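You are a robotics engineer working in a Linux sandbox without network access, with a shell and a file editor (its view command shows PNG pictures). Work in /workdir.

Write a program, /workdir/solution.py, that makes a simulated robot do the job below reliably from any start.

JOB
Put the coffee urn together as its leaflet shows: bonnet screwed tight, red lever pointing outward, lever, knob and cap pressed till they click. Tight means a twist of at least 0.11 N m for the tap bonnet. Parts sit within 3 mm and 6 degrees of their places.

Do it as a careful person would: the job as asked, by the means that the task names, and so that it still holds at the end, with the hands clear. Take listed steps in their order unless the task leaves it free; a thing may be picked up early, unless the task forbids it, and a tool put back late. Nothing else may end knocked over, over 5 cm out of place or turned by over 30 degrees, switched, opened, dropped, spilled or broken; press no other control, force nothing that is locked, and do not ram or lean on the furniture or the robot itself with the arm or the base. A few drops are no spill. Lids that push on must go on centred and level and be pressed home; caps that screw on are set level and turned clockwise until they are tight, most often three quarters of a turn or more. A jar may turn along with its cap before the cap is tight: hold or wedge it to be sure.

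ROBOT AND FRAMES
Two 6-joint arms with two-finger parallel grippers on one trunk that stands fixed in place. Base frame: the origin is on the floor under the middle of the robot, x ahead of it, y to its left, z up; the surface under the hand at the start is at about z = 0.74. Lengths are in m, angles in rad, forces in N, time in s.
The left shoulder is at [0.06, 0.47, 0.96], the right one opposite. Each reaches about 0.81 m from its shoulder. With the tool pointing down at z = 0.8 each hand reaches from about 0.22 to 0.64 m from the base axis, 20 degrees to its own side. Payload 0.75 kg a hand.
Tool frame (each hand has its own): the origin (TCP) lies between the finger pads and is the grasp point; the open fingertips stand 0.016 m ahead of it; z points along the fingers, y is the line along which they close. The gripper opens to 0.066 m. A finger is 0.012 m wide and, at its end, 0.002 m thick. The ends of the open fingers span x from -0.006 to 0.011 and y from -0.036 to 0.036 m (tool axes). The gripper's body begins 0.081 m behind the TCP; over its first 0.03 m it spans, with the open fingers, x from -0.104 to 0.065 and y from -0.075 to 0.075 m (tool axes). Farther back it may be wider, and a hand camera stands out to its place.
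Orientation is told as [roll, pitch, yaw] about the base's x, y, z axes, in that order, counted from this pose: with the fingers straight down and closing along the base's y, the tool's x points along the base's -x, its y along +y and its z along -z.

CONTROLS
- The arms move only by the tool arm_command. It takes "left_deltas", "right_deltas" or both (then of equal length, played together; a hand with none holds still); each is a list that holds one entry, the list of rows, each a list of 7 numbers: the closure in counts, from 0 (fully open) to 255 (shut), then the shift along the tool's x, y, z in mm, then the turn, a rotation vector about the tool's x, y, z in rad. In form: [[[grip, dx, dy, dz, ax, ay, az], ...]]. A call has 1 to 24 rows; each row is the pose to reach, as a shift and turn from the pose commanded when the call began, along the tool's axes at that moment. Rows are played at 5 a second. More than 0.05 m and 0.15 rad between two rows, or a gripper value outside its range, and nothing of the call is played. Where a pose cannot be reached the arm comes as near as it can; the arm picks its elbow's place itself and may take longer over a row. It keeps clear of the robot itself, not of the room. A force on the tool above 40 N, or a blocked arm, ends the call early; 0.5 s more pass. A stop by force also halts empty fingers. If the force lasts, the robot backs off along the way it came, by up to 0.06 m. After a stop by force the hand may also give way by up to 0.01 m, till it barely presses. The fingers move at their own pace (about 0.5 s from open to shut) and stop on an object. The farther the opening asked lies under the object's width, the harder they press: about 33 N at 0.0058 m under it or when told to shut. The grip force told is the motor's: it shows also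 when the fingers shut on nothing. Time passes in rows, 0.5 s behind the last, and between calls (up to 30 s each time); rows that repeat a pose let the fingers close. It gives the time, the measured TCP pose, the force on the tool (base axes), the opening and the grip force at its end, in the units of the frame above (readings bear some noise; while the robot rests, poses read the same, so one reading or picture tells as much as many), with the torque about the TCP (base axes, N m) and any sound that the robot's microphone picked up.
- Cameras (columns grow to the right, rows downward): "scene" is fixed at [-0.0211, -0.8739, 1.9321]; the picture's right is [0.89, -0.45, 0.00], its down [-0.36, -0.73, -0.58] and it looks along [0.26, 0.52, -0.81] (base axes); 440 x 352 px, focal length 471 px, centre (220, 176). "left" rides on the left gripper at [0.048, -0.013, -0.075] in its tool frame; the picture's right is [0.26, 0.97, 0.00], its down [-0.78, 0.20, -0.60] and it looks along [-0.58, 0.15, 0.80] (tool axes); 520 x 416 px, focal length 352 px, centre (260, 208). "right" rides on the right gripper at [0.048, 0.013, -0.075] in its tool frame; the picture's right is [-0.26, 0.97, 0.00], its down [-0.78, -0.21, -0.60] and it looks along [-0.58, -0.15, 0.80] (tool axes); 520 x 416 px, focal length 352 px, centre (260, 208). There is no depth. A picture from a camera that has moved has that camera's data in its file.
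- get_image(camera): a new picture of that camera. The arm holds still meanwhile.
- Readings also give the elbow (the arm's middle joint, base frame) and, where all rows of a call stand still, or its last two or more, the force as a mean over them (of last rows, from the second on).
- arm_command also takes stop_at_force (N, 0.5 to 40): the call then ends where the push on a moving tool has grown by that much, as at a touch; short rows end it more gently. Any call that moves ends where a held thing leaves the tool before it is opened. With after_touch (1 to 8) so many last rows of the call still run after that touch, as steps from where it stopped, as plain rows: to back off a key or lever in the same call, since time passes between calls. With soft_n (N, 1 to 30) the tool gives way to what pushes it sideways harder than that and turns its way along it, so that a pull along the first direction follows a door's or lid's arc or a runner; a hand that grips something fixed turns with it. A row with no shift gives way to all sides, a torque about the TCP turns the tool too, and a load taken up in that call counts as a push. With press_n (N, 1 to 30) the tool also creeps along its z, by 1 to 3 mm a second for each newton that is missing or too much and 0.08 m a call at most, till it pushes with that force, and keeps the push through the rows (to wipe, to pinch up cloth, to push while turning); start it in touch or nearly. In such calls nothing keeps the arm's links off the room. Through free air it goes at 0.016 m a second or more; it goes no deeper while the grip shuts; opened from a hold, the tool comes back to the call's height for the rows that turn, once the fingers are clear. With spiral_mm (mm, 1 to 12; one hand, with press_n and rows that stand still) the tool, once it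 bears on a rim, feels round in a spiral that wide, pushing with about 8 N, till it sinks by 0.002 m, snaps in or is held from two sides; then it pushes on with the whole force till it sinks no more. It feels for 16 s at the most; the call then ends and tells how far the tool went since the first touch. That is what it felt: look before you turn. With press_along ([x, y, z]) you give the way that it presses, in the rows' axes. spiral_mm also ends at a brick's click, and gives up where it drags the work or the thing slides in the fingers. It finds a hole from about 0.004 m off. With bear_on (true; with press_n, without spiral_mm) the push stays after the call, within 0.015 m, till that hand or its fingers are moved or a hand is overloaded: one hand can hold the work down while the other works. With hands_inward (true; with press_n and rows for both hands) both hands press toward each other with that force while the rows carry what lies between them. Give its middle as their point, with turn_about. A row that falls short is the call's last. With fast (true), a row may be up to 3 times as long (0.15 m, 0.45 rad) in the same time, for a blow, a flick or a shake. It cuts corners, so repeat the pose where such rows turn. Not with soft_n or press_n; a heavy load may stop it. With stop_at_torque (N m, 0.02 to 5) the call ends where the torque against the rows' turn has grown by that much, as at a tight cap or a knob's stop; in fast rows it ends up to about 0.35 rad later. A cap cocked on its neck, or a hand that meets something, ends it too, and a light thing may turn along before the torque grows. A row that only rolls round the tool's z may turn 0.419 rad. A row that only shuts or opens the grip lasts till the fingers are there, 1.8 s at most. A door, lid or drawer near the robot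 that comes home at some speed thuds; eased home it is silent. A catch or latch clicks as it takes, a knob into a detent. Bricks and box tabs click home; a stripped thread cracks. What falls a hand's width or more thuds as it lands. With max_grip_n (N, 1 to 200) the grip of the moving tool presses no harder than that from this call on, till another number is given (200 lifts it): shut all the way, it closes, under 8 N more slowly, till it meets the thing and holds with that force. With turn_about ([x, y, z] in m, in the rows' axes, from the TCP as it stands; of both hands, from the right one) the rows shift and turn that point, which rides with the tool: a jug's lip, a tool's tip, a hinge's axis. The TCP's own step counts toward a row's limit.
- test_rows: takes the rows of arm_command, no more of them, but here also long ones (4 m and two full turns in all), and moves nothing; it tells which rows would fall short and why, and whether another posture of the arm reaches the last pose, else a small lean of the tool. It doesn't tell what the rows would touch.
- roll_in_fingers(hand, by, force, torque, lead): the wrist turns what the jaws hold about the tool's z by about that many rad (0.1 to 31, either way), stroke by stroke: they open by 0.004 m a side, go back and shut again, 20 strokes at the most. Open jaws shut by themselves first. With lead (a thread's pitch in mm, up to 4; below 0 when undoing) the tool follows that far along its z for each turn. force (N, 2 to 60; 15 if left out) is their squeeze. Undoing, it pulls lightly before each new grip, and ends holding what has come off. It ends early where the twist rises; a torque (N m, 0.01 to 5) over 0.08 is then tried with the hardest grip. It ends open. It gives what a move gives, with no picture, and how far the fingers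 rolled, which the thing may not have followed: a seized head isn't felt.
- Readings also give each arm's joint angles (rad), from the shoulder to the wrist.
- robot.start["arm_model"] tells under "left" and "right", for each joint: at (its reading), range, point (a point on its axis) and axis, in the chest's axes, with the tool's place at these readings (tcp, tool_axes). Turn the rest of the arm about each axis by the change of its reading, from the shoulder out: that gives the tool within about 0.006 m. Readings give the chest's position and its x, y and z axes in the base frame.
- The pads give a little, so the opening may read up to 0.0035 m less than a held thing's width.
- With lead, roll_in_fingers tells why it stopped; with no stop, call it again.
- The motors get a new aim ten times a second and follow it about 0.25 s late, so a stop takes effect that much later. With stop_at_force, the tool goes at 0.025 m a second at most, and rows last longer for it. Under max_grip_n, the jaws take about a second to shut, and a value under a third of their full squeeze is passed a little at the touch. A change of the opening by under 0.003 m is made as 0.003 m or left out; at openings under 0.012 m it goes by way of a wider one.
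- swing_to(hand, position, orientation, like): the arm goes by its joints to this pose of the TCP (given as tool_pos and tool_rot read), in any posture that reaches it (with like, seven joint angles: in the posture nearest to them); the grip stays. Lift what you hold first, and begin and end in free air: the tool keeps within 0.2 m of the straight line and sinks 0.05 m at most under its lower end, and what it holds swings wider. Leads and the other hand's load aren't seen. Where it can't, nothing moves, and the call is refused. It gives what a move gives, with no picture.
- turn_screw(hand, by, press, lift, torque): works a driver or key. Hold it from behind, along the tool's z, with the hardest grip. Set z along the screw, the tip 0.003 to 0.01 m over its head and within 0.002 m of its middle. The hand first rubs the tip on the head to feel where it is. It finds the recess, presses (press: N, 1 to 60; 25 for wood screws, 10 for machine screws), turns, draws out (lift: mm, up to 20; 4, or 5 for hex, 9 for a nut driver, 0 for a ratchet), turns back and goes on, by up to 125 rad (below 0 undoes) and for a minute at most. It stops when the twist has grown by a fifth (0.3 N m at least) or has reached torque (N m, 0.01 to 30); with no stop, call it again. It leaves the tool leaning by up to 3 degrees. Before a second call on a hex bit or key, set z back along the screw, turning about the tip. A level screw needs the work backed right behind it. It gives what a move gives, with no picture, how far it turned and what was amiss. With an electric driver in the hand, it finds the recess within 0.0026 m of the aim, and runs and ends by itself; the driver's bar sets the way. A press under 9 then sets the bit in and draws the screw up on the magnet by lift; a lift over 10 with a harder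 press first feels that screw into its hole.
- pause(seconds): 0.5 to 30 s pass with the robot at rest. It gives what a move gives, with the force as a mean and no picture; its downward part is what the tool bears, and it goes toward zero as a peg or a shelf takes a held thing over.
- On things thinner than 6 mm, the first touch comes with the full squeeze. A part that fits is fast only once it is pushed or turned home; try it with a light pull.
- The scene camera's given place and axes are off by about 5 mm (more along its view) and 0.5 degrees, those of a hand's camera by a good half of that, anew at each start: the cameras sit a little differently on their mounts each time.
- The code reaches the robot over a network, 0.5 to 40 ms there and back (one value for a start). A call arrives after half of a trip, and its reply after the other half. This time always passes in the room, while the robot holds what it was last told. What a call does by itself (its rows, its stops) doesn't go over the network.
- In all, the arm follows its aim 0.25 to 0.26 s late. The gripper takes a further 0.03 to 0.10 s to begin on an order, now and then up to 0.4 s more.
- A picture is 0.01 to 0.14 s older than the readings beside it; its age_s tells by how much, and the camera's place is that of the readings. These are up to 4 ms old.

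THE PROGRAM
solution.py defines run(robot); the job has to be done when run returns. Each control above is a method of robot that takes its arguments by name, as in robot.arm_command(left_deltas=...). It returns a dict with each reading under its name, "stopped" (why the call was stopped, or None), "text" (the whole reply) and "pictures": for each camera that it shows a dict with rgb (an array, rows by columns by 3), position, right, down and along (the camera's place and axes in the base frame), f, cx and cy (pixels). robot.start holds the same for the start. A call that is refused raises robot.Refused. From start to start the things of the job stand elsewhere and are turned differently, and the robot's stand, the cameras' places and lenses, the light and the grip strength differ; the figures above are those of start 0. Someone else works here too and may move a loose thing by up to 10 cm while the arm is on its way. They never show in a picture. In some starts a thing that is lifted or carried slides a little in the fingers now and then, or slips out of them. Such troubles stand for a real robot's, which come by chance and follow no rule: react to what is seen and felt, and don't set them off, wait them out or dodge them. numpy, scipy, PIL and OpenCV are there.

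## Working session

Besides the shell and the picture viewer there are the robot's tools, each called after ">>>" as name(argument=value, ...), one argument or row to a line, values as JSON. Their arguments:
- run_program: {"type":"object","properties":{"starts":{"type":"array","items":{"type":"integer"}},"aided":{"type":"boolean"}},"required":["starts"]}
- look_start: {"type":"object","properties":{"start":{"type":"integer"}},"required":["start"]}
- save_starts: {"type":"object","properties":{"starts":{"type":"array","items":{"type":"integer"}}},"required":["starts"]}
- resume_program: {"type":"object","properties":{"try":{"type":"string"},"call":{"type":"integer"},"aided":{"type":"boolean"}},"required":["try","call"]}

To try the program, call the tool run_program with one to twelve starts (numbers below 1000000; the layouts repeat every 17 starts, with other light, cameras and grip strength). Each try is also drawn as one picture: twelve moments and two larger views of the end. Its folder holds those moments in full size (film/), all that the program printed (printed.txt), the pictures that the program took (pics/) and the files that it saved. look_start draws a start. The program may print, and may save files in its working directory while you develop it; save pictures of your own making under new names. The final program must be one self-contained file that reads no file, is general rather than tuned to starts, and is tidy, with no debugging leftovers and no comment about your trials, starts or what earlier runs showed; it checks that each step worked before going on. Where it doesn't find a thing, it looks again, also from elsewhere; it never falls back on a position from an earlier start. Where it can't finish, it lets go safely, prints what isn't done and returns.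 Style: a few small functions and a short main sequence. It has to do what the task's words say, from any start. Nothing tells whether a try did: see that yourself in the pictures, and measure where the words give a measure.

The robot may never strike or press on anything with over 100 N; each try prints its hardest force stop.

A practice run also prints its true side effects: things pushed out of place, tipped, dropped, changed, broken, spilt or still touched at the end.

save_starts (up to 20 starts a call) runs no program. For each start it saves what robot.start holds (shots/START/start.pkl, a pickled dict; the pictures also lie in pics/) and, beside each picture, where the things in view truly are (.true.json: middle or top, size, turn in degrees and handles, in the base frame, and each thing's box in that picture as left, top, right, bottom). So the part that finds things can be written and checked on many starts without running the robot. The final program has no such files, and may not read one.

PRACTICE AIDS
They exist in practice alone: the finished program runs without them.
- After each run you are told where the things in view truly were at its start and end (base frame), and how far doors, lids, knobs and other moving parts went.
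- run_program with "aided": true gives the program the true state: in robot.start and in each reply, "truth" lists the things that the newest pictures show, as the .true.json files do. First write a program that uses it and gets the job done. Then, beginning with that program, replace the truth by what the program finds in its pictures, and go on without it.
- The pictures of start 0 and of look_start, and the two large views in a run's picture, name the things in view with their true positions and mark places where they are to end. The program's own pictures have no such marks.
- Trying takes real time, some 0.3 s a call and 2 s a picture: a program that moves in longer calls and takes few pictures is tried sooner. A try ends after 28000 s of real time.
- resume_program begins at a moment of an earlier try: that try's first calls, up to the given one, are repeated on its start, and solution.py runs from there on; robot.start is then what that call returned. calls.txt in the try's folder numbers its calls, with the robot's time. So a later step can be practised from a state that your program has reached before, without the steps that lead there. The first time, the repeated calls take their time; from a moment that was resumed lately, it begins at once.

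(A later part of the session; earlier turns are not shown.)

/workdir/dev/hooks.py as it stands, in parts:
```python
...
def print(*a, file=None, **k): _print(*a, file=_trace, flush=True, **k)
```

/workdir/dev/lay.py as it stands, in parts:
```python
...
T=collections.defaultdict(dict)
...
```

```bash
cd /workdir; cat src/i_steps.py src/j_main.py; cat dev/hooks.py dev/tr.py
```

```text
# ------------------------------------------------------------------- steps

class Job:
    """A part on its way to its place, which is measured by the arm that takes it there."""

    def __init__(self, cell, part, route):
        self.cell, self.part, self.route = cell, part, route
        self.name, self.arm, self.fit = part.name, route.arm, FITS[part.name]
        self.engaged, self.fastened, self.twists = False, False, []
        self.site = self.rest = self.posture = None

    def measure(self, part_is_there):
        """Looks at the part's place from both sides. Returns the views."""
        fit, self.site = self.fit, self.cell.urn
        self.posture = self.arm.joints(self.place(fit.seat + fit.drop) @ self.route.grasp)
        top = max(frame.p[2] + solid.top for _, solid, frame in self.site.only(fit.guides).solids(SHAPES))
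        height, parts = (top - TABLE) / MM - fit.hold, []
        if part_is_there:
            self.part.pose = self.place(fit.seat)
            height, parts = max(height, fit.seat), [self.part]
        hand, posture = self.place(height) @ self.route.grasp, self.posture
        if part_is_there and self.name == "lid":  # from close by, the lid would hide the whole pot
            hand = vantage(self.cell, [self.arm], self.place(200).p, 0.22)[1]
            posture = self.arm.joints(hand)
        self.site, self.rest, views = scout(self.cell, self.arm, hand, posture, fit.guides, parts)
        return views

    def place(self, height):
        return self.site.pose @ self.fit.at(height) @ self.route.turn

    def hand(self, height):
        return self.place(height) @ self.arm.in_hand.inv()

    @property
    def height(self):
        return self.site.pose.into(self.part.pose.p)[2] / MM

    @property
    def deepest(self):
        return self.hand(self.fit.seat + self.fit.drop - (6 if self.name in CLICKING else 4))

    @property
    def brace(self):
        """A push on the tap leans toward the pot, so that the urn stays on its feet."""
        return -self.site.pose.R[:, 0] * (self.fit.site == TAP)

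    @property
    def error(self):
        """The part's largest error as a share of what is allowed. It cannot really be under its seat."""
        error = self.place(self.fit.seat).inv() @ self.part.pose
        error.p[2] *= 1 if error.p[2] > 0 else 0.3
        return max(norm(error.p) / 0.003, max(error.lean, abs(error.yaw) * self.fit.keyed) / np.radians(6))

    def glance(self, view):
        self.site.covariance = spread(1.2 * MM, 0.8 * MM, 0.0005, 0.0005)
        refit(self.site, [view], [self.rest, self.part])


def bring(job):
    """Carries the part over its place and makes sure that the hand can go on from there."""
    arm, others = job.arm, [job.site, job.rest]
    job.cell.travel(arm, job.hand(job.fit.arrive), job.posture)
    check_hold(arm, arm.look(), others)
    q = arm.joints(job.hand(job.fit.seat + job.fit.drop), arm.q)
    if joint_room(q) < -0.05 or Obstacles(others).room(arm, q, arm.width) < 0.3:
        raise Trouble(f"the {job.name} has shifted in the fingers")


def engage(job):
    """Lowers the part into its place. Where it catches, the hand looks again, then tries around that place."""
    arm, fit, measured = job.arm, job.fit, job.site.pose
    for attempt in range(8):
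        arm.settle(job.hand(fit.entry + 6))
        if attempt < 2 and job.name != "pump":  # the pump does not stand out against the inside of the pot
            view = arm.look()
            check_hold(arm, view, [job.site, job.rest])
            if fit.site != POT or job.name == "knob":
                job.glance(view)
            measured = job.site.pose
        elif attempt:
            job.site.pose = measured + fit.search * MM * rot_z(attempt * np.pi / 3)[:, 0]
        arm.settle(job.hand(fit.entry + 3))
        lower(arm, job.deepest)
        job.engaged = job.height < fit.entry + (3 if job.name == "seal" else -3)
        if job.engaged:
            return
    raise Trouble(f"the {job.name} does not go in")


def set_on_thread(job):
    """Makes sure that the bonnet rests level on its thread, and not on the plunger's collar just above it."""
    arm, thread = job.arm, job.fit.seat + job.fit.drop
    for _ in range(7):
        if job.height < thread + 3.5 and job.part.pose.lean < 0.08:
            return
        arm.settle(job.hand(thread + 10))
        check_hold(arm, arm.look(), [job.site, job.rest])
        arm.settle(job.hand(thread + 7))
        lower(arm, job.deepest)
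    raise Trouble("the bonnet does not get down to its thread")


def stroke(job, hand, start, end, press):
    """Turns the hand about the part's axis. Returns the twist against it, from the motors' torque and the wrist's lag."""
    arm, q, aims = job.arm, job.arm.q, []
    for angle in np.linspace(start, end, 9)[1:]:
        before, q = q, arm.joints(hand.turned(angle, job.place(0).p), q)
        aims.append(arm.order(q, q - before, np.r_[-press * UP, 0, 0, 0]))
    arm.play(aims + aims[-1:] * 3)
    arm.check()
    lag = wrap(arm.pose.yaw - hand.yaw - end)
    return (arm.reply[f"{arm.name}_wrist_torque"][2] + JOINT_STIFFNESS[5] * lag) / 2


def follow(job, height):
    """Looks how far the bonnet has come down and where the urn has crept meanwhile. Returns whether the bonnet stands straight."""
    part, urn = job.part, job.cell.urn
    part.pose, part.covariance = job.place(height), spread(2 * MM, MM, 0.003, 0.003)
    if refit(part, [job.arm.look()], [job.site, job.rest]) < 0.36:
        return False
    creep = (part.pose.p - job.place(job.height).p) * [1, 1, 0]
    sideways = creep @ urn.pose.R[:, 1]
    for body in (job.site, job.rest, urn):
        body.pose = body.pose.turned(0.7 * sideways / (TAP[0] * MM), job.place(0).p) + creep
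    return True


def screw(job):
    """Turns the bonnet clockwise, stroke by stroke, until it is down and twice takes well over the twist that was asked."""
    set_on_thread(job)
    arm, fit, start, height, blocked = job.arm, job.fit, 0.0, job.height, []
    hand = job.hand(height)
    for _ in range(36):
        job.twists.append(stroke(job, hand, start, -SCREW_STROKE, 5 if height > fit.seat + 4 else 1))
        fingers_slid = arm.width / MM < fit.width - 2
        blocked.append(fingers_slid or job.twists[-1] > np.median(job.twists[:20]) + 1.4 * TIGHT)
        job.fastened = height < fit.seat + 2.5 and sum(blocked[-5:]) >= 2
        arm.ease()
        if job.fastened:
            return
        arm.held, start = None, SCREW_STROKE
        arm.open(opening(fit))
        stroke(job, hand, -SCREW_STROKE, start, 0)
        if not follow(job, height):
            return
        height = max(fit.seat, (height + job.height) / 2)
        hand = job.place(height) @ job.route.grasp
        arm.settle(hand.turned(start, job.place(0).p), 0.0012)
        grip(arm, job.part, fit)


def push_home(job):
    arm, cell = job.arm, job.cell
    if job.name == "seal":
        with steadied(cell, cell.other(arm)) as most:
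            arm.close(30)
            drive(arm, job.deepest, min(most, job.fit.press))
    elif not job.fastened and job.name != "spring":
        drive(arm, job.deepest, job.fit.press, job.brace)
    job.fastened |= arm.clicked
    if arm.width > 0.003 and (job.fit.site == GAUGE or job.fit.keyed):
        arm.settle(job.hand(job.height), 0.0012)


def secure(job):
    """Brings an engaged part home and lets go of it."""
    try:
        (screw if job.name == "bonnet" else push_home)(job)
    finally:
        release(job.arm, opening(job.fit))


def tamp(job, force):
    """Presses on the part's top with the fingertips until it clicks."""
    cell, part, top = job.cell, job.part, UP * SHAPES[job.name][0].top
    arm, hand = fingertips_on(cell, [job.arm] if job.fit.site == GAUGE else cell.arms, part.pose.out(top))
    if hand is None:
        raise Trouble(f"the {job.name} cannot be pressed")
    before = part.pose
    site, rest, views = scout(cell, arm, hand, arm.joints(hand), job.fit.guides, [part])
    part.pose, part.covariance = site.pose @ job.site.pose.inv() @ before, spread(MM, MM, 0.01, 0.02)
    refit(part, views, [site, rest])
    hand, arm.clicked = hand + (part.pose.out(top) - before.out(top)), False
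    arm.open(0.004)
    arm.glide(stand_off(hand, 0.6))
    arm.settle(hand + 0.005 * UP)
    with steadied(cell, cell.other(arm)) if job.fit.site == GAUGE else contextlib.nullcontext(force) as most:
        lower(arm, hand + -0.008 * UP)
        drive(arm, hand + -0.008 * UP, min(force, most), job.brace, creep=0.0042)
        job.fastened = arm.clicked
        arm.glide(arm.pose + 0.01 * UP, stand_off(hand))


def find_on_urn(job):
    """Measures the part where it was left, be it home, high or askew. Returns whether it is there at all."""
    part, fit = job.part, job.fit
    job.cell.bodies[job.name] = part
    views = job.measure(part_is_there=True)
    seat, askew = job.place(fit.seat), spread(1.5 * MM, 3 * MM, 0.06, 0.15)
    cocked = [(fit.seat + 2, 0.2), (fit.entry - 4, 0.2), (fit.entry - 4, 0.45)]
    guesses = [(seat, spread(0.5 * MM, 1.5 * MM, 0.01, 0.08), 0)]
    guesses += [(job.place(height), askew, 0.05) for height in np.arange(fit.seat + 3, fit.entry + 4, 8)]
    guesses += [(job.place(height) @ Pose(R=rot(lean * rot_z(heading)[:, 0])), askew, 0.1) for height, lean in cocked for heading in HEADINGS[::4]]
    guesses += [(seat @ Pose(R=rot_z(yaw)), askew, 0.05) for yaw in HEADINGS[1:] if fit.keyed]
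    refit_among(part, views, [job.site, job.rest], guesses)
    return match(part, views, [job.site, job.rest]) > FAINT


def grip_again(job):
    """Takes hold of a part that does not sit right, and sets it in anew unless it is stuck in its place."""
    arm, part, width = job.arm, job.part, opening(job.fit)
    hand = part.pose @ job.route.grasp
    if strain(arm, [hand], width, job.cell.obstacles(arm)) == np.inf:
        hand = Pose(hand.out(FINGERTIP), (job.place(0) @ job.route.grasp).R) @ Pose(-FINGERTIP)
    entered = job.height < job.fit.entry - 1
    stuck = job.fastened or entered and (job.name == "bonnet" or job.name == "seal" and part.pose.lean < 0.12)
    arm.open(width)
    job.cell.travel(arm, stand_off(hand), job.posture)
    arm.settle(hand, 0.0012)
    grip(arm, part, job.fit)
    if not stuck:
        engage(job)


def fetch(cell, part):
    """Takes a loose part to its place, by way of a spot on the table where it needs another grip."""
    cell.bodies[part.name], cell.job = part, None
    for _ in range(8):
        route, fallen = plan(cell.arms, part, cell.urn, cell.things), part.fallen
        if not route.spot:
            break
        pick(cell, part, route)
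        set_down(cell, route.arm, route.spot)
        if fallen and examine(cell, part) < FAINT:
            raise Trouble(f"the {part.name} has rolled away")
    else:
        raise Trouble(f"the {part.name} cannot be brought into a good grip")
    job = Job(cell, part, route)
    job.measure(part_is_there=False)
    pick(cell, part, route)
    cell.job = job
    bring(job)
    engage(job)


def find_again(cell, name):
    """After a mishap: the part where it lies loose, or None when it is on the urn."""
    best, parts, job = (FAINT, None), (cell.put_aside, cell.bodies.get(name)), cell.job
    if job and job.engaged and find_on_urn(job):
        return None
    cell.put_aside = None
    for part in parts:
        if part and part.name == name and best[0] < PLAIN:
            cell.bodies[name] = part
            cell.doubts.append((name, part.middle))
            best = max(best, (examine(cell, part), part), key=lambda entry: entry[0])
    if best[0] < PLAIN and job and not job.engaged and find_on_urn(job):
        return None
    if best[1] is None:
        raise Trouble(f"the {name} was not found")
    return best[1]


def fit_part(cell, name, again):
    part = find_again(cell, name) if again or name not in cell.bodies else cell.bodies[name]
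    if part:
        fetch(cell, part)
        secure(cell.job)
    job = cell.job
    for attempt in range(5):
        if not find_on_urn(job):
            raise Trouble(f"the {name} is not on the urn")
        loose = name in (*CLICKING, "bonnet") and not job.fastened
        if job.error < (job.fit.share if attempt < 2 else 1) and not loose:
            cell.pieces[name], cell.job = job.fit.at(job.fit.seat), None
            del cell.bodies[name]
            return
        if loose and name in CLICKING and job.error < 1.7 and attempt % 2 == 0:
            tamp(job, 22 + 2 * attempt)
        else:
            grip_again(job)
            secure(job)
    raise Trouble(f"the {name} does not sit right")


# -------------------------------------------------------------------- main

def clear_hands(cell):
    """Puts down what is still held and takes both arms out of the way."""
    for arm in cell.arms:
        arm.ease()
        if arm.held:
            set_aside(cell, arm)
        elif arm.pose.p[2] < TABLE + 0.25:
            arm.glide(stand_off(arm.pose))
    for arm in cell.arms:
        cell.park(arm)


def let_go(arm):
    """The last resort for a part that cannot be put aside: the hand lowers it where it is."""
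    with contextlib.suppress(Trouble, arm.robot.Refused):
        lower(arm, arm.pose + (TABLE - arm.held.pose.p[2]) * UP)
    if arm.held:
        release(arm, arm.width + 0.017)


def run(robot):
    cell, todo, troubles = Cell(robot), list(FITS), 0
    stocked = False
    while todo and troubles < 8:
        try:
            if not stocked:
                clear_hands(cell)
                take_stock(cell)
                stocked = True
            fit_part(cell, todo[0], again=troubles > 0)
            todo.pop(0)
            troubles = 0
        except (Trouble, robot.Refused) as trouble:
            print(f"{todo[0]}: {trouble}")
            stocked, troubles = False, troubles + 1
    try:
        clear_hands(cell)
    except (Trouble, robot.Refused) as trouble:
        print(trouble)
        for arm in cell.arms:
            if arm.held:
                let_go(arm)
    print(f"Not done: {', '.join(todo)}." if todo else "The urn is assembled.")


# ===== dev hooks
import pickle, time, copy
LOG = dict(views=[], fits=[], moves=[], notes=[])
TRUTH = {}
NAMES={'coffee urn':'urn','tap plunger':'plunger','tap spring':'spring','tap bonnet':'bonnet','tap lever':'lever','gauge seal':'seal','gauge tube':'tube','gauge cap':'cap','pump tube':'pump','grounds basket':'basket','water spreader':'spreader','urn lid':'lid','sight knob':'knob'}
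np.set_printoptions(precision=1, suppress=True, linewidth=200, floatmode='fixed')
def true_pose(t):
    n=t['name'];R=rot_z(np.radians(t['yaw']-90));p=np.r_[t['centre'][:2],t['foot_top_z'][0]]
    if n=='coffee urn': p=p+R@[-.027,-.026,0]
    if n=='tap lever': p=p+R@[-.0165,0,0]
    return Pose(p,R)
def plain(b): return dict(name=b.name, pose=(b.pose.p.copy(), b.pose.R.copy()), pieces={k:(v.p.copy(), v.R.copy()) for k,v in b.pieces.items()}, cov=b.covariance.copy())
def _look(self):
    r = self.robot.get_image(camera=self.name); pic = r['pictures'][self.name]
    v = View(self, pic); v.index = len(LOG['views'])
    for t in r.get('truth') or []:
        if t['name'] in NAMES: TRUTH[NAMES[t['name']]] = dict(t, view=v.index)
    LOG['views'].append(dict(arm=self.name, q=self.q, width=self.width, f=pic['f'], cx=pic['cx'], cy=pic['cy'], t=self.reply['t'], truth=r.get('truth'),
        jpg=cv2.imencode('.png', pic['rgb'])[1]))
    return v
Arm.look = _look
_refit = refit
VERBOSE = True; SURVEYED = [0]
def refit(body, views, others=(), **k):
    before = plain(body); p0 = body.pose; view = views[-1]
    q = _refit(body, views, others, **k)
    import sys
    f = sys._getframe(1); tag = f.f_code.co_name
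    if tag == 'refit_among': tag = sys._getframe(2).f_code.co_name + '*'
    LOG['fits'].append(dict(view=view.index, views=[v.index for v in views], tag=tag, before=before, after=plain(body), quality=q, others=[plain(o) for o in others if o is not body]))
    if VERBOSE and view.index >= SURVEYED[0]: print(f"  fit{len(LOG['fits'])-1} v{view.index} {tag} {'+'.join(list(body.pieces)[:2])} q{q:.2f} d", p0.twist_to(body.pose)*[1e3,1e3,1e3,57.3,57.3,57.3])
    return q
_play = Arm.play
def play(self, aims, **options):
    q0 = self.q; _play(self, aims, **options); r = self.reply; n = self.name
    extra = [l for l in r['text'].split('\n') if not l.startswith(('t:', 'left_', 'right_', 'chest', 'left joints allow', 'right joints allow')) and l.strip()]
    LOG['moves'].append(dict(arm=n, q0=q0, aims=np.array(aims), q=self.q, trim=self.trim.copy(), F=r[n+'_contact_force'], T=r[n+'_wrist_torque'], t=r['t'], w=self.width, g=r[n+'_grasp_force'], extra=extra, held=self.held and self.held.name))
    extra = [l for l in extra if 'picture' not in l.lower() and not l.startswith(('truth', 'stops so far'))]
    if extra or r['stopped']: print('  TEXT', r['t'], r['stopped'], [e[:150] for e in extra[:3]])
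Arm.play = play
def dump(cell):
    LOG['cal'] = {a.name: dict(zero=a.zero, shift=a.shift, mount=(a.mount.p, a.mount.R), table_colour=a.table_colour) for a in cell.arms}
    pickle.dump(LOG, open('log.pkl', 'wb'))
def force(arm): return np.array(arm.reply[arm.name+'_contact_force'])
_print, _trace = print, open('trace.txt', 'w')
def print(*a, file=None, **k): _print(*a, file=_trace, flush=True, **k)
import traceback, os
def now(cell=None): return f"t{CELL[0].arms[0].reply['t']:.0f}/{CELL[0].arms[1].reply['t']:.0f} {time.strftime('%X')}"
CELL = []
def rel(name):
    t, u = TRUTH.get(name), TRUTH.get('urn')
    if not t or not u: return ''
    up = true_pose(u); f = FITS[name]; c = up.into(np.array(t['centre'])) * 1000 - np.r_[f.site, f.seat + SHAPES[name][0].top * 500]
    if name == 'lever': c[0] -= 16
    return f"TRUE v{t['view']} d{c} tilt {t['tilt']} yaw {wrap(np.radians(t['yaw'] - u['yaw'])) * 57.3:.0f} urn {(up.p * 1000).round()[:2]} {u['yaw']} {u['tilt']}"
def wrapped(name, after=None, before=None):
    inner = globals()[name]
    def outer(*a, **k):
        if before: before(*a, **k)
        r = inner(*a, **k)
        if after: after(r, *a, **k)
        return r
    globals()[name] = outer
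def lat(job): return (job.part.pose.p - job.place(job.height).p)[:2] * 1000
def tilt_of(g): return round(np.degrees(np.arctan2(-g.R[2,0], -g.R[2,2])))
def _stock(r, cell):
    SURVEYED[0] = 0; out = []
    for n, b in cell.bodies.items():
        if n in TRUTH:
            c = b.pose.out(UP * SHAPES[n][0].top / 2 + [.016 * (n == 'lever'), 0, 0]) if n != 'urn' else b.pose.p
            e = norm((c - (TRUTH[n]['centre'] if n != 'urn' else true_pose(TRUTH[n]).p))[:2]) * 1e3
            if e > 8 or b.fallen != (TRUTH[n]['tilt'] > 50): out.append(f"{n} off {e:.0f} fallen {b.fallen} {TRUTH[n]}")
    print('STOCK', now(), 'missing', [n for n in FITS if n not in cell.bodies and n not in cell.pieces], out)
wrapped('take_stock', _stock, lambda cell: SURVEYED.__setitem__(0, 1e9))
wrapped('clear_hands', None, lambda cell: CELL or CELL.append(cell))
wrapped('fit_part', lambda r, cell, n, again: dump(cell), lambda cell, n, again: print('==', n, now()))
wrapped('plan', lambda r, *a: print(f' route {r.arm.name} c{r.cost:.1f} tilt {tilt_of(r.grasp)}', r.spot and (r.spot.p * 1000).round()))
wrapped('grip', lambda r, arm, part, fit: print(f" grip w{arm.width * 1000:.1f} g{arm.reply[arm.name + '_grasp_force']}"))
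wrapped('clarity', lambda r, b, v, o: print(f"  expect {b.name} v{v[-1].index} {r:.2f}"))
wrapped('engage', lambda r, job: print(f' engaged h{job.height:.1f} lat', lat(job)))
wrapped('lower', lambda r, arm, goal: print(f' lowered {arm.name[0]} left', (arm.pose.p - goal.p) * 1000, 'F', force(arm)))
wrapped('push', lambda r, arm, goal, F: print(f'  push {arm.name[0]} {-F[2]:.0f} left', (arm.pose.p - goal.p) * 1000, 'F', force(arm), f'w{arm.width * 1000:.1f}'))
wrapped('screw', lambda r, job: print(f' screwed h{job.height:.1f}', np.round(np.array(job.twists) * 100).astype(int), job.fastened))
wrapped('follow', lambda r, job, h: print(f'  follow {r} h{job.height:.1f} at', job.place(0).p[:2] * 1000, rel('bonnet')[:40]))
wrapped('set_on_thread', lambda r, job: print(f' on thread h{job.height:.1f}'))
wrapped('tamp', None, lambda job, f: print(' TAMP'))
wrapped('grip_again', None, lambda job: print(' AGAIN'))
def _insp(r, job):
    e = job.place(job.fit.seat).inv() @ job.part.pose; d = job.route.turn.R @ e.p * 1000
    print(f' INSPECT {job.name} {r} {job.error:.2f} d{d} lean {np.degrees(e.lean):.1f} yaw {np.degrees(e.yaw):.0f} fast {job.fastened}', rel(job.name))
wrapped('find_on_urn', _insp)
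_look2 = Arm.look; SEEN = {}
def look(self):
    v = _look2(self)
    for n, t in TRUTH.items():
        if t['view'] == v.index:
            c = np.array(t['centre']); held = any(a.held and a.held.name == n for a in CELL[0].arms)
            if n in SEEN and not held and not SEEN[n][1] and norm(c - SEEN[n][0]) > 0.005: print('  MOVED', n, f'v{SEEN[n][2]}->v{v.index}', ((c - SEEN[n][0]) * 1000).round(), 'to', (c * 1000).round(), 'tilt', t['tilt'])
            SEEN[n] = c, held, v.index
    return v
Arm.look = look
def _hold(r, arm, view, others=()):
    t = TRUTH.get(arm.held.name)
    if t and t['view'] == view.index:
        c = arm.held.pose.out(UP * SHAPES[arm.held.name][0].top / 2 + [.016 * (arm.held.name == 'lever'), 0, 0])
        print('  hold err', (c - t['centre']) * 1000, f"lean {np.degrees(arm.held.pose.lean):.0f}/{t['tilt']} w{arm.width * 1000:.1f}")
wrapped('check_hold', _hold)
def _exam(r, cell, part):
    t = TRUTH.get(part.name, {}); c = part.pose.out(UP * SHAPES[part.name][0].top / 2 + [.016 * (part.name == 'lever'), 0, 0])
    print(f" EXAM {part.name} v{len(LOG['views']) - 1} q{r:.2f} lean {np.degrees(part.pose.lean):.0f}/{t.get('tilt')} at", (c * 1000).round(), 'err', ((c - t.get('centre', 0)) * 1000).round(), f"tv{t.get('view')}")
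wrapped('examine', _exam)
_jump = Arm.jump
def jump(self, aim):
    q = self.q; _jump(self, aim)
    if np.abs(aim - q).max() > .1 or self.aim is not aim: print('  jump', self.name[0], self.aim is aim, q * 57.3, aim * 57.3, self.reply['stopped'])
Arm.jump = jump
_run = run
def run(robot):
    try: _run(robot)
    except Exception: traceback.print_exc(file=_trace); traceback.print_exc()
    print('END', now()); dump(CELL[0])
    _print(' | '.join(l.strip() for l in open('trace.txt') if not l.startswith((' ', '==', 'STOCK')))[-400:])
```

```bash
cd /workdir/dev; cat t42.py; cat mock.py; cat lay.py; python3 - <<'E'
from lay import T
for s in range(17):
    print(s, {k:(v['centre'][:2], v['yaw']) for k,v in T[s].items() if 'tray' in k or 'coffee' in k or k=='urn'})
E
```

```text
from rl import *
def ortho(r,n=20):
    x,y=np.mgrid[.8:.1:-.003,.75:-.75:-.003];P=np.dstack([x,y,0*x+TABLE]);best=np.full(x.shape,9.);im=np.zeros(x.shape+(3,),np.uint8)
    for i in range(n):
        v=r.view(i);px=v.pixels(P);d=norm(P-v.camera.p);ok=v.shows(px)&(d<best)&(v.camera.into(P)[...,2]>.05)
        im[ok]=sample(gam(v.rgb),px)[ok];best[ok]=d[ok]
    for xx in (.2,.3): im[int((.8-xx)/.003),::4]=(255,0,0)
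    return im
N=sys.argv[1:];sheet([ortho(Run(n)) for n in N],'/workdir/view/a.png',3,N)
from off import *
load('abcdefghij')
def found(s):
    cell=Cell.__new__(Cell);cell.pieces={p:Pose() for p in("pot","handles","tap","gauge")}
    cell.bodies={n:Body(n,Pose(*v),cell.pieces if n=='urn' else None) for n,v in pickle.load(open(f'/tmp/found{s}.pkl','rb')).items()}
    return cell,0,0
class V: pass
class M(Arm):
    def __init__(s,name):
        s.name=name;s.side=1 if name=='left' else -1;s.zero=np.zeros(6);s.shift=np.zeros(3);s.held=s.in_hand=None;s.mount=nominal_mount(s.side);s.trim=np.zeros(6);s.clicked=s.steadying=False;s.grip=0;s.width=.066
        s.q=s.aim=s.joints(station(s,*PARKED));s.reply={'stopped':None,name+'_wrist_torque':[0,0,0]};s.n=0
    def order(s,q,travel=0,wrench=np.zeros(6)): return q if not wrench.any() else s.joints(s.pose_at(q)+-0.0002*UP,q)
    def go(s,q):
        if joint_room(q)<-.1: OUT.append(f'JR{joint_room(q):.2f}@{sys._getframe(3).f_code.co_name}')
        if np.abs(q-s.q).max()>.5 and sys._getframe(1).f_code.co_name=='play': OUT.append(f'JUMP@{sys._getframe(3).f_code.co_name}')
        s.q=s.aim=q
        if s.held: s.held.pose=s.pose@s.in_hand
    def play(s,aims,**k):
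        s.n+=1
        for a in aims: s.go(a)
        if s.grip<255: s.width=.066*(1-s.grip/255)
        g=Obstacles([b for b in CELL.things if b is not s.held and b.name!=NOW[0]]).gaps(s,s.q,s.width,reaching_in=True)[0].min()
        if g<0 and sys._getframe(2).f_code.co_name not in ('steadied','lower','push','drive') and sys._getframe(1).f_code.co_name!='push': OUT.append(f'HIT{g*1e3:.0f}@{sys._getframe(2).f_code.co_name}')
    def swing(s,q): s.n+=1;s.go(q)
    def close(s,f): s.grip=255;s.width=sys._getframe(1).f_locals['fit'].width*MM if sys._getframe(1).f_code.co_name=='grip' else s.width
    def look(s): LOOKS[0]+=1;v=V();v.tool=s.pose;return v
def refit(*a,**k): return .5
def match(*a): return .5
def refit_among(*a,**k): pass
_stroke=stroke
def stroke(job,h,a,b,p): return _stroke(job,h,a,b,p)*0+.3*(len(job.twists)>5)
def follow(job,h): job.part.pose=job.place(h-2);return True
_tamp=tamp
def tamp(job,f): _tamp(job,f);job.fastened=True
def lower(arm,goal): arm.glide(goal+.004*UP)
def drive(arm,goal,most,brace=0,creep=0): push(arm,goal,-most*UP);arm.ease()
_way=way_to
def way_to(arm,goal,o):
    w=_way(arm,goal,o);WAYS.append(len(w));return w
_plan=plan
def plan(*a):
    r=_plan(*a);OUT.append(f"{NOW[0][:3]}:{r.arm.name[0]}{np.degrees(np.arctan2(-r.grasp.R[2,0],-r.grasp.R[2,2])):.0f}"+'*'*bool(r.spot)+(f'({r.cost:.1f})' if r.cost>3 else ''));return r
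_ft=fingertips_on
def fingertips_on(cell,arms,p):
    arm,h=_ft(cell,arms,p);OUT.append(f"[{arm.name[0]}{180-np.degrees(h.lean):.0f} e{arm.joints(h)[2]:.1f}]" if h else '[none]');return arm,h
for s in map(int,sys.argv[1:]):
    CELL,_,_=found(s);CELL.job=CELL.put_aside=None;CELL.doubts=[];CELL.arms=[M('right'),M('left')];OUT=[];NOW=[0];LOOKS=[0];WAYS=[];t0=time.time()
    for n in FITS:
        NOW[0]=n
        try: fit_part(CELL,n,False)
        except Trouble as e:
            OUT.append(f'!!{e}');CELL.job=None;CELL.bodies.pop(n);CELL.pieces[n]=FITS[n].at(FITS[n].seat)
            for a in CELL.arms: a.held=None;a.q=a.joints(station(a,*PARKED))
    clear_hands(CELL)
    print(s%17,' '.join(o for i,o in enumerate(OUT) if o!=OUT[i-1]),LOOKS,[a.n for a in CELL.arms],f'{time.time()-t0:.0f}s',flush=True)
import json,collections,numpy as np
T=collections.defaultdict(dict)
for s in range(17):
    for c in ['scene','left','right']:
        for t in json.load(open(f'/workdir/shots/{s}/pics/000_{c}.true.json'))['things']:
            n=t['name']
            if n=='parts tray': n+=' L' if t['centre'][1]>0 else ' R'
            T[s][n]=t
if __name__=='__main__':
    N=['coffee urn','tap plunger','tap spring','tap bonnet','tap lever','gauge seal','gauge tube','gauge cap','pump tube','grounds basket','water spreader','urn lid','sight knob']
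    print(N)
    for s in range(17):
        print('%2d'%s,' '.join(('%3d,%4d'%(T[s][n]['centre'][0]*1000,T[s][n]['centre'][1]*1000)+('t%d'%T[s][n]['tilt'] if T[s][n]['tilt'] else '')).ljust(11) if n in T[s] else '-'.ljust(11) for n in N))
0 {'coffee urn': ([0.494, -0.076], -97.0), 'parts tray L': ([0.42, 0.265], -90.0), 'parts tray R': ([0.42, -0.365], -90.0)}
1 {'coffee urn': ([0.543, -0.079], -94.0), 'parts tray L': ([0.43, 0.302], -86.0), 'parts tray R': ([0.42, -0.365], -90.0)}
2 {'coffee urn': ([0.417, -0.031], -98.0), 'parts tray L': ([0.419, 0.302], -85.0), 'parts tray R': ([0.37, -0.365], -90.0)}
3 {'coffee urn': ([0.518, -0.118], -72.0), 'parts tray L': ([0.444, 0.24], -82.0), 'parts tray R': ([0.42, -0.415], -90.0)}
4 {'coffee urn': ([0.509, 0.016], -93.0), 'parts tray L': ([0.443, 0.415], -80.0), 'parts tray R': ([0.42, -0.265], -90.0)}
5 {'coffee urn': ([0.536, -0.001], -94.0), 'parts tray R': ([0.42, -0.315], -90.0), 'parts tray L': ([0.453, 0.331], -93.0)}
6 {'coffee urn': ([0.5, -0.106], -98.0), 'parts tray L': ([0.374, 0.248], -93.0), 'parts tray R': ([0.37, -0.415], -90.0)}
7 {'coffee urn': ([0.531, -0.044], -92.0), 'parts tray L': ([0.439, 0.286], -96.0), 'parts tray R': ([0.42, -0.365], -90.0)}
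8 {'coffee urn': ([0.502, 0.02], -108.0), 'parts tray R': ([0.42, -0.315], -90.0), 'parts tray L': ([0.461, 0.364], -72.0)}
9 {'coffee urn': ([0.508, -0.015], -109.0), 'parts tray R': ([0.47, -0.315], -90.0), 'parts tray L': ([0.47, 0.315], -90.0)}
10 {'coffee urn': ([0.486, -0.009], -92.0), 'parts tray L': ([0.42, 0.32], -83.0), 'parts tray R': ([0.37, -0.365], -90.0)}
11 {'coffee urn': ([0.496, 0.014], -107.0), 'parts tray R': ([0.47, -0.315], -90.0), 'parts tray L': ([0.504, 0.362], -89.0)}
12 {'coffee urn': ([0.547, 0.093], -89.0), 'parts tray R': ([0.42, -0.265], -90.0), 'parts tray L': ([0.435, 0.397], -80.0)}
13 {'coffee urn': ([0.556, 0.036], -89.0), 'parts tray R': ([0.47, -0.265], -90.0), 'parts tray L': ([0.508, 0.381], -94.0)}
14 {'coffee urn': ([0.511, -0.061], -107.0), 'parts tray L': ([0.42, 0.265], -90.0), 'parts tray R': ([0.42, -0.365], -90.0)}
15 {'coffee urn': ([0.55, -0.011], -104.0), 'parts tray R': ([0.47, -0.315], -90.0), 'parts tray L': ([0.513, 0.337], -93.0)}
16 {'coffee urn': ([0.53, -0.079], -92.0), 'parts tray L': ([0.42, 0.265], -90.0), 'parts tray R': ([0.42, -0.365], -90.0)}
```

```bash
cd /workdir/runs; ls | tail -12; grep -v "  fit" 028_start134/trace.txt | sed -n 1,70p | cut -c1-220; echo ......; grep -n "jump" 02[2-8]_*/trace.txt | cut -c1-200 | head -40
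```

```text
027_start130
027_start131
028_start132
028_start133
028_start134
028_start135
028_start136
028_start137
028_start138
028_start139
028_start140
028_start143
STOCK t57/99 13:41:55 missing [] []
== plunger t57/99 13:41:55
 route right c0.7 tilt 30 None
  expect urn v22 0.55
  expect plunger v23 0.68
  expect plunger v24 0.62
 grip w5.6 g31.1
  hold err [-0.5  1.1  2.2] lean 1/0 w5.6
  hold err [-0.5  1.0  1.8] lean 1/1 w5.6
 lowered r left [0.2 0.6 3.5] F [1.8 2.4 2.2]
 engaged h45.6 lat [0.5 0.9]
  push r 2 left [0.4 0.5 3.4] F [ 0.6 -0.3 10.9] w5.6
  push r 5 left [0.7 0.7 3.4] F [ 0.8  1.1 10.1] w5.6
  push r 5 left [0.9 0.8 3.4] F [ 1.9  2.0 11.5] w5.6
  expect urn v29 0.53
 INSPECT plunger True 0.15 d[ 0.2 -0.4 -0.3] lean 0.3 yaw 0 fast False TRUE v29 d[-0.8  0.7  0.5] tilt 0 yaw 90 urn [582.0   8.0] -104.0 0
== spring t179/99 13:43:51
 route right c1.3 tilt 30 None
  expect urn v31 0.64
  expect spring v32 0.48
  expect spring v33 0.47
 grip w12.8 g8.2
  hold err [-2.1  0.5  1.5] lean 0/1 w12.8
  hold err [-1.6 -0.1  1.0] lean 1/1 w12.8
 lowered r left [-0.5  0.6  0.8] F [-0.3 -1.5 -1.0]
 engaged h78.3 lat [-0.6  0.7]
  expect urn v38 0.61
 INSPECT spring True 0.37 d[ 0.4 -0.8  0.6] lean 0.2 yaw 0 fast False TRUE v38 d[-0.5 -0.3  0.3] tilt 0 yaw 49 urn [582.0   8.0] -104.0 0
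== bonnet t258/99 13:45:49
 route right c2.1 tilt 40 None
  expect urn v40 0.60
  jump r True [ 60.8  29.7  72.4 -33.0  52.2  59.4] [ -24.3  -12.3  154.5 -111.2  -37.9   62.8] None
  expect bonnet v41 0.60
  expect bonnet v42 0.57
 grip w36.0 g18.0
  jump r False [  -6.6  -12.0  154.1 -104.9  -26.7   70.9] [ 60.1  41.9  43.5 -28.3  65.4  49.4] None
  TEXT 294.3 None ["right hand out of reach, approached as far as the arm can: row 10 (row 10: the arm can't take that pose from this posture; short by 0.038 m and 0.052 "]
  jump r False [ 12.1   2.6 122.9 -87.8  -0.7  69.7] [ 60.1  41.9  43.5 -28.3  65.4  49.4] None
bonnet: the right arm did not get where it should
  jump r False [  12.2   -5.7  130.0 -105.0   -1.1   94.2] [  47.2   34.6   84.4   31.8   85.8 -134.1] None
  hold err [ 0.1 -1.1  1.9] lean 0/1 w36.0
 lowered r left [0.6 0.5 6.2] F [1.9 2.1 2.8]
  TEXT 326.9 None ['heard: thud']
STOCK t385/434 13:50:42 missing [] ["bonnet off 234 fallen True {'name': 'tap bonnet', 'centre': [0.154, -0.144, 0.064], 'size': [0.038, 0.038, 0.034], 'yaw': 37.0, 'tilt': 90, 'foot_top_z': [0.041, 0.088], 'view': 63}"]
== bonnet t385/434 13:50:42
  expect bonnet v65 0.30
 EXAM bonnet v65 q0.30 lean 80/90 at [ 273.0 -102.0  761.0] err [119.0  42.0 697.0] tv65
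  TEXT 488.7 None ["left hand out of reach, approached as far as the arm can: row 4 (row 4: the arm would meet the robot's body; short by 0.006 m and 0.0 rad)"]
  expect bonnet v67 0.25
 EXAM bonnet v67 q0.25 lean 91/90 at [244.0  76.0 758.0] err [ 90.0 220.0 694.0] tv67
 route right c3.3 tilt 40 [360.0  -0.0 740.0]
  expect bonnet v68 0.10
bonnet: the bonnet is not where it was
STOCK t579/626 13:55:40 missing [] ["bonnet off 118 fallen True {'name': 'tap bonnet', 'centre': [0.154, -0.144, 0.064], 'size': [0.038, 0.038, 0.034], 'yaw': 37.0, 'tilt': 90, 'foot_top_z': [0.041, 0.088], 'view': 88}"]
== bonnet t579/626 13:55:40
  TEXT 651.9 None ["right hand out of reach, approached as far as the arm can: row 20 (row 20: the arm would meet the robot's body; short by 0.004 m and 0.0 rad)"]
  expect bonnet v90 0.16
 EXAM bonnet v90 q0.16 lean 83/90 at [247.0 -68.0 766.0] err [ 93.0  76.0 702.0] tv90
bonnet: the bonnet was not found
STOCK t714/763 13:59:23 missing [] ["bonnet off 91 fallen True {'name': 'tap bonnet', 'centre': [0.154, -0.144, 0.064], 'size': [0.038, 0.038, 0.034], 'yaw': 37.0, 'tilt': 90, 'foot_top_z': [0.041, 0.088], 'view': 110}"]
== bonnet t714/763 13:59:23
  TEXT 796.6 None ["right hand out of reach, approached as far as the arm can: row 17 (row 17: the arm would meet the robot's body; short by 0.01 m and 0.017 rad)"]
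  expect bonnet v112 0.20
 EXAM bonnet v112 q0.20 lean 87/90 at [ 244.0 -123.0  756.0] err [ 90.0  21.0 692.0] tv112
bonnet: the bonnet was not found
STOCK t862/911 14:03:39 missing [] ["bonnet off 206 fallen True {'name': 'tap bonnet', 'centre': [0.154, -0.144, 0.064], 'size': [0.038, 0.038, 0.034], 'yaw': 37.0, 'tilt': 90, 'foot_top_z': [0.041, 0.088], 'view': 132}"
== bonnet t862/911 14:03:39
  TEXT 941.0 None ["left hand out of reach, approached as far as the arm can: row 4 (row 4: the arm would meet the robot's body; short by 0.007 m and 0.0 rad)"]
  expect bonnet v134 0.33
 EXAM bonnet v134 q0.33 lean 87/90 at [231.0  35.0 760.0] err [ 77.0 179.0 696.0] tv134
......
022_start68/trace.txt:550:  jump l True [ 55.6  35.8  58.7 -22.5  41.3  29.8] [ -34.8   -3.0  151.0 -105.8  -50.4   38.5] None
022_start68/trace.txt:558:  jump l False [-23.4  -2.1 155.2 -93.7 -44.3  34.8] [ 51.6  42.8  43.9 -15.8  46.4  20.8] None
022_start69/trace.txt:487:  jump l True [49.9 38.8 58.3 -5.6 33.1  7.6] [ 16.6  -6.5 153.4 -67.5 -29.0  40.9] None
022_start69/trace.txt:495:  jump l False [ 29.4  -1.4 151.1 -46.2 -24.2  29.4] [46.2 43.4 31.1  0.6 55.0 -0.3] None
022_start69/trace.txt:518:  jump l True [49.4 39.7 56.9 -3.8 33.7  5.3] [ 24.5   1.2 138.8  62.3 -19.1 -46.3] None
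022_start69/trace.txt:526:  jump l False [ 27.7  10.4 130.2  72.1 -19.7 -53.8] [46.1 43.5 31.2 -0.3 54.4  0.5] None
022_start69/trace.txt:555:  jump l True [48.8 39.9 53.4 -2.4 37.1  3.4] [ -31.3   -3.1  149.9 -111.2  -55.3   42.1] None
022_start69/trace.txt:563:  jump l False [-20.5  -3.4 155.0 -98.6 -49.4  37.9] [45.9 54.3 22.3  1.1 52.1 -1.0] None
022_start71/trace.txt:465:  jump l True [ 55.7  42.1  43.0 -13.8  45.5  12.6] [ 52.8  -0.7 146.1  49.8 -23.3 -37.0] None
022_start71/trace.txt:473:  jump l False [ 56.2  -3.8 133.5  97.5 -21.2 -85.1] [ 52.6  54.8  21.8 -11.0  52.4   7.9] None
022_start71/trace.txt:496:  jump l True [ 56.3  42.3  53.6 -17.7  35.4  17.1] [ 39.0   8.5 128.0  87.3 -31.4 -62.7] None
022_start71/trace.txt:504:  jump l False [ 39.4   9.1 114.5 109.9 -34.7 -88.7] [ 52.7  55.6  20.2 -10.9  52.9   7.9] None
022_start71/trace.txt:550:  jump l True [ 56.3  41.3  50.0 -17.0  39.5  16.0] [   0.2    4.1  139.7 -109.9  -51.1   46.1] None
022_start71/trace.txt:558:  jump l False [  9.7  18.6 144.5 -84.1 -46.1  20.9] [ 52.9  44.7  29.4 -10.8  55.0   7.6] None
022_start71/trace.txt:565:  jump l False [ 52.8  56.2  21.3 -11.1  53.4   8.2] [ 69.5  20.4 100.0 109.8 -44.8 -83.2] None
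022_start71/trace.txt:570:  jump l True [ 73.1  34.2 107.9  90.7 -42.2 -53.4] [ -5.7 -41.9 125.7  18.9  78.3 -54.8] None
022_start74/trace.txt:539:  jump l True [54.5 39.6 57.9 -9.8 34.1  9.6] [ 33.2  -1.7 143.4  49.5 -17.0 -39.4] None
022_start74/trace.txt:540:  jump l True [ 33.2  -0.5 143.3  49.4 -16.6 -39.4] [ 33.3  12.7 145.2  27.0 -28.9 -15.2] None
022_start74/trace.txt:548:  jump l True [ 36.9  18.7 135.8  37.3 -26.0 -22.6] [ 36.9  -4.7 129.3 109.6 -16.1 -98.9] None
022_start74/trace.txt:549:  jump l False [ 36.8  -3.2 130.3 109.7 -16.1 -98.9] [51.1 51.2 28.5 -4.0 50.5  2.0] None
022_start75/trace.txt:559:  jump r True [56.6 36.8 78.2 -3.3 64.7 -5.8] [ 69.5  15.7 119.6  89.6 -27.7 -67.8] None
022_start75/trace.txt:567:  jump r True [ 73.1  15.5 125.9  83.6 -30.0 -57.9] [ -5.9 -42.1 124.8  19.4  78.5 -55.1] None
023_start76/trace.txt:297:  jump r True [ 70.8  41.7  61.8 -40.9  67.3  86.7] [ 63.4  -3.9 141.9 111.1 -29.0 -68.6] None
023_start76/trace.txt:305:  jump r False [ 53.7  13.0 143.3  69.3 -22.2 -32.2] [ 69.3  54.5  20.6 -37.5  87.7  68.4] None
023_start76/trace.txt:505:  jump r True [ 54.6  32.8  62.2  -0.6  86.0 -16.8] [  44.2    9.1  115.9 -109.4  -35.6   83.6] None
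023_start76/trace.txt:513:  jump r False [  44.7   13.0   99.1 -124.9  -42.7  102.9] [49.6 22.6 76.1 40.5 81.4 89.0] None
023_start81/trace.txt:643:  jump l True [43.3 29.7 65.4 -7.0 45.1 -2.1] [ 22.9 -17.6 154.8 108.9 -34.7 -76.7] None
023_start81/trace.txt:651:  jump l False [ 21.5  -5.7 148.7  98.6 -31.6 -65.9] [39.8 36.5 50.8 -3.7 51.9 -6.2] None
023_start83/trace.txt:90:  jump r True [ 59.8  34.5  74.4 -36.5  46.2  63.8] [ -12.4  -40.6  139.5 -142.7  -61.2  113.9] None
023_start83/trace.txt:98:  jump r False [ -10.0   -9.8  152.4 -109.5  -33.1   68.4] [ 60.0  46.7  22.9 -25.9  78.8  41.5] None
023_start84/trace.txt:511:  jump l True [ 43.7  37.1  63.6  22.8  31.2 -27.3] [  4.1  -5.7 152.2 -93.5 -44.2  45.8] None
023_start84/trace.txt:519:  jump l False [ 17.7  -3.6 154.0 -77.7 -37.0  40.9] [ 42.5  48.7  33.3  18.1  48.4 -21.0] None
023_start84/trace.txt:542:  jump l False [50.2 38.4 60.0 -8.0 31.5 13.0] [  7.7   5.6 132.5 -77.6 -25.1  57.2] None
023_start84/trace.txt:550:  jump l False [ 16.1  11.3 129.1 -67.6 -19.6  52.7] [46.6 43.5 31.4 -0.9 53.2  3.8] None
023_start84/trace.txt:580:  jump l True [50.3 37.6 56.7 -7.6 35.8 12.7] [-31.0  -1.9 149.3 -99.9 -49.1  43.4] None
023_start84/trace.txt:588:  jump l False [-19.3  -0.7 153.0 -85.7 -43.0  38.1] [47.1 46.9 36.1 -3.0 45.3  6.5] None
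023_start88/trace.txt:618:  jump l True [ 56.6  41.9  55.2 -18.9  33.5  19.0] [ 58.3   0.5 144.4  66.9 -28.8 -45.4] None
023_start88/trace.txt:626:  jump l False [ 59.9  -1.9 131.8  97.6 -28.6 -78.2] [ 53.0  51.6  28.4 -11.4  48.2   8.9] None
023_start88/trace.txt:652:  jump l True [ 56.6  42.3  54.0 -17.4  34.4  17.7] [ 39.3   8.6 127.9  87.5 -31.7 -62.7] None
023_start88/trace.txt:660:  jump l False [ 39.2  18.1 118.7  90.6 -31.5 -66.2] [ 53.1  44.0  31.0 -10.4  53.5   7.8] None
```

```bash
cd /workdir/runs; awk '/^== lever/,/^== seal/' 028_start139/trace.txt | cut -c1-200 | grep -v "push r\|push l" | awk '!/fit.*find_on_urn/' | head -120
```

```text
== lever t638/97 13:55:29
 route right c2.2 tilt -20 [ 297.0 -135.0  742.0]
  fit146 v70 locate* lever q0.57 d [-0.3  0.7  0.2  1.3 -1.1  1.1]
  fit147 v70 locate* lever q0.57 d [-0.3  0.7  0.2  1.2 -1.2  1.0]
  expect lever v70 0.57
  fit148 v71 locate* lever q0.56 d [-1.5  0.0 -0.3  1.1  4.4 -0.3]
  fit149 v71 locate* lever q0.56 d [-1.5 -0.0 -0.4  1.1  4.5 -0.4]
  expect lever v71 0.57
 grip w16.6 g28.4
  fit150 v72 check_hold* lever q0.10 d [-1.2 -0.0 -1.8  0.2 -0.2  1.3]
  fit151 v72 check_hold* lever q0.22 d [-1.6 -2.1 -1.6 -0.7  0.7  0.5]
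  hold err [ 0.8  5.1 -2.8] lean 14/20 w16.6
 lowered r left [ 0.6 -0.1  1.2] F [-0.8 -2.0  0.1]
 route right c0.5 tilt 0 None
  fit152 v73 watch* pot+handles q0.70 d [-0.8 -0.8 -4.3  0.5 -0.4  0.3]
  fit153 v73 watch* pot+handles q0.70 d [-0.8 -0.9 -4.3  0.5 -0.4  0.3]
  fit154 v75 scout pot+handles q0.59 d [ 0.3  0.1  0.1  0.1 -0.2 -0.2]
  expect urn v75 0.59
  fit155 v75 scout plunger+bonnet q0.53 d [-0.3  0.2  1.7  0.0 -0.0 -0.0]
  fit156 v76 locate* lever q0.32 d [-0.2 -1.5 -1.9  1.4  0.1 -0.0]
  fit157 v76 locate* lever q0.32 d [-1.1 -1.5 -1.2  1.2  0.5  0.3]
  fit158 v76 locate* lever q0.33 d [ 0.1 -1.6 -2.5  1.0  0.1  1.3]
  expect lever v76 0.32
  fit159 v77 locate* lever q0.35 d [ 0.1 -0.2 -0.8 -0.5  2.3 -0.2]
  fit160 v77 locate* lever q0.35 d [ 0.3 -0.2 -1.0 -0.6  2.3 -0.1]
  fit161 v77 locate* lever q0.35 d [ 0.6 -0.1 -1.3 -0.5  2.1 -0.1]
  expect lever v77 0.38
 grip w16.9 g27.8
  fit162 v78 watch* pot+handles q0.70 d [-1.0 -0.8 -4.4  0.5 -0.4  0.6]
  fit163 v78 watch* pot+handles q0.70 d [-1.0 -0.9 -4.4  0.5 -0.4  0.6]
  fit164 v79 check_hold* lever q0.23 d [ 0.0  0.0 -0.4  0.0 -0.3 -2.0]
  fit165 v79 check_hold* lever q0.24 d [ 1.2  0.2 -1.5  0.6 -2.0 -1.7]
  hold err [ 1.9  5.8 -1.4] lean 0/2 w16.9
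  fit166 v80 check_hold* lever q0.20 d [ 0.1  0.0 -0.1  0.1 -0.3 -0.7]
  fit167 v80 check_hold* lever q0.22 d [ 1.3  0.3 -1.2  0.6 -1.7 -0.2]
  hold err [ 1.4  5.5 -2.8] lean 0/1 w16.9
  fit168 v80 glance plunger+bonnet q0.59 d [-0.4  0.2 -0.0 -0.0 -0.0 -0.0]
 lowered r left [ 0.9 -0.3  4.4] F [-4.1 -3.1 -0.4]
 engaged h97.4 lat [ 0.9 -0.3]
  TEXT 740.5 None ['heard: snap']
  fit169 v82 scout pot+handles q0.52 d [ 0.2  0.4  0.4 -0.0 -0.1 -0.0]
  expect urn v82 0.52
  fit170 v82 scout plunger+bonnet q0.53 d [ 0.1  0.2  1.2 -0.0  0.0 -0.0]
 INSPECT lever True 2.73 d[-0.2 -0.1 -0.7] lean 2.3 yaw 16 fast True TRUE v82 d[-0.9  4.7  0.1] tilt 0 yaw 17 urn [534.0 -86.0] -73.0 0
 AGAIN
 grip w17.1 g28.2
  fit215 v84 scout pot+handles q0.59 d [-0.0 -0.2 -0.3  0.0 -0.1 -0.1]
  expect urn v84 0.59
  fit216 v84 scout plunger+bonnet q0.53 d [-0.2  0.1  1.5 -0.0 -0.0 -0.0]
 INSPECT lever True 2.76 d[0.5 0.1 0.1] lean 1.5 yaw 17 fast True TRUE v84 d[-0.9  4.7  0.1] tilt 0 yaw 17 urn [534.0 -86.0] -73.0 0
 AGAIN
 grip w17.1 g27.6
  fit239 v86 scout pot+handles q0.59 d [ 0.3 -0.3  0.4  0.0 -0.1 -0.0]
  expect urn v86 0.59
  fit240 v86 scout plunger+bonnet q0.54 d [-0.3  0.2  2.0 -0.0 -0.0 -0.0]
 INSPECT lever True 2.81 d[ 0.4  0.2 -0.3] lean 0.9 yaw 17 fast True TRUE v86 d[-0.9  4.7  0.1] tilt 0 yaw 17 urn [534.0 -86.0] -73.0 0
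 AGAIN
 grip w16.9 g27.7
  fit263 v88 scout pot+handles q0.58 d [-0.3 -0.1  0.2 -0.1 -0.0  0.1]
  expect urn v88 0.58
  fit264 v88 scout plunger+bonnet q0.53 d [-0.2  0.2  1.4 -0.0 -0.0 -0.0]
 INSPECT lever True 2.74 d[0.4 0.1 0.3] lean 1.3 yaw 16 fast True TRUE v88 d[-0.7  5.6  0.1] tilt 0 yaw 17 urn [534.0 -86.0] -73.0 0
 AGAIN
 grip w16.9 g27.7
  TEXT 874.8 None ['heard: pop']
  fit309 v90 scout pot+handles q0.60 d [-0.1 -0.1 -0.2  0.0 -0.0 -0.0]
  expect urn v90 0.60
  fit310 v90 scout plunger+bonnet q0.51 d [ 0.1  0.3  1.1 -0.0 -0.0 -0.0]
 INSPECT lever True 2.34 d[ 0.5 -0.0  1.7] lean 4.3 yaw 14 fast True TRUE v90 d[-0.9  4.7  0.1] tilt 6 yaw 15 urn [534.0 -86.0] -73.0 0
 AGAIN
 grip w16.9 g28.2
lever: the lever does not sit right
STOCK t962/1010 14:05:04 missing [] []
== lever t962/1010 14:05:04
  fit375 v111 watch* pot+handles q0.76 d [-1.7  4.2 -2.4  1.1  0.1  0.0]
  fit376 v111 watch* pot+handles q0.71 d [ 0.2  1.4 -4.2  0.2 -0.3 -0.0]
  fit377 v113 scout pot+handles q0.61 d [ 1.2  2.5 -1.8 -0.4 -0.1  0.2]
  expect urn v113 0.61
  fit378 v113 scout plunger+bonnet q0.60 d [-0.4 -0.0  1.8 -0.0  0.0 -0.0]
 INSPECT lever True 0.14 d[ 0.4  0.1 -0.0] lean 0.3 yaw -1 fast True TRUE v113 d[-0.2  0.3  0.1] tilt 6 yaw -1 urn [534.0 -86.0] -73.0 0
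  fit381 v115 scout pot+handles q0.62 d [ 0.1  0.0  0.1 -0.1 -0.1  0.0]
  expect urn v115 0.62
  fit382 v115 scout plunger+bonnet q0.58 d [-0.3  0.0  1.1  0.0 -0.0 -0.0]
 INSPECT lever True 0.17 d[0.4 0.1 0.3] lean 0.2 yaw -1 fast True TRUE v115 d[-0.2  0.3  0.1] tilt 6 yaw -1 urn [534.0 -86.0] -73.0 0
== seal t1042/1010 14:05:41
```

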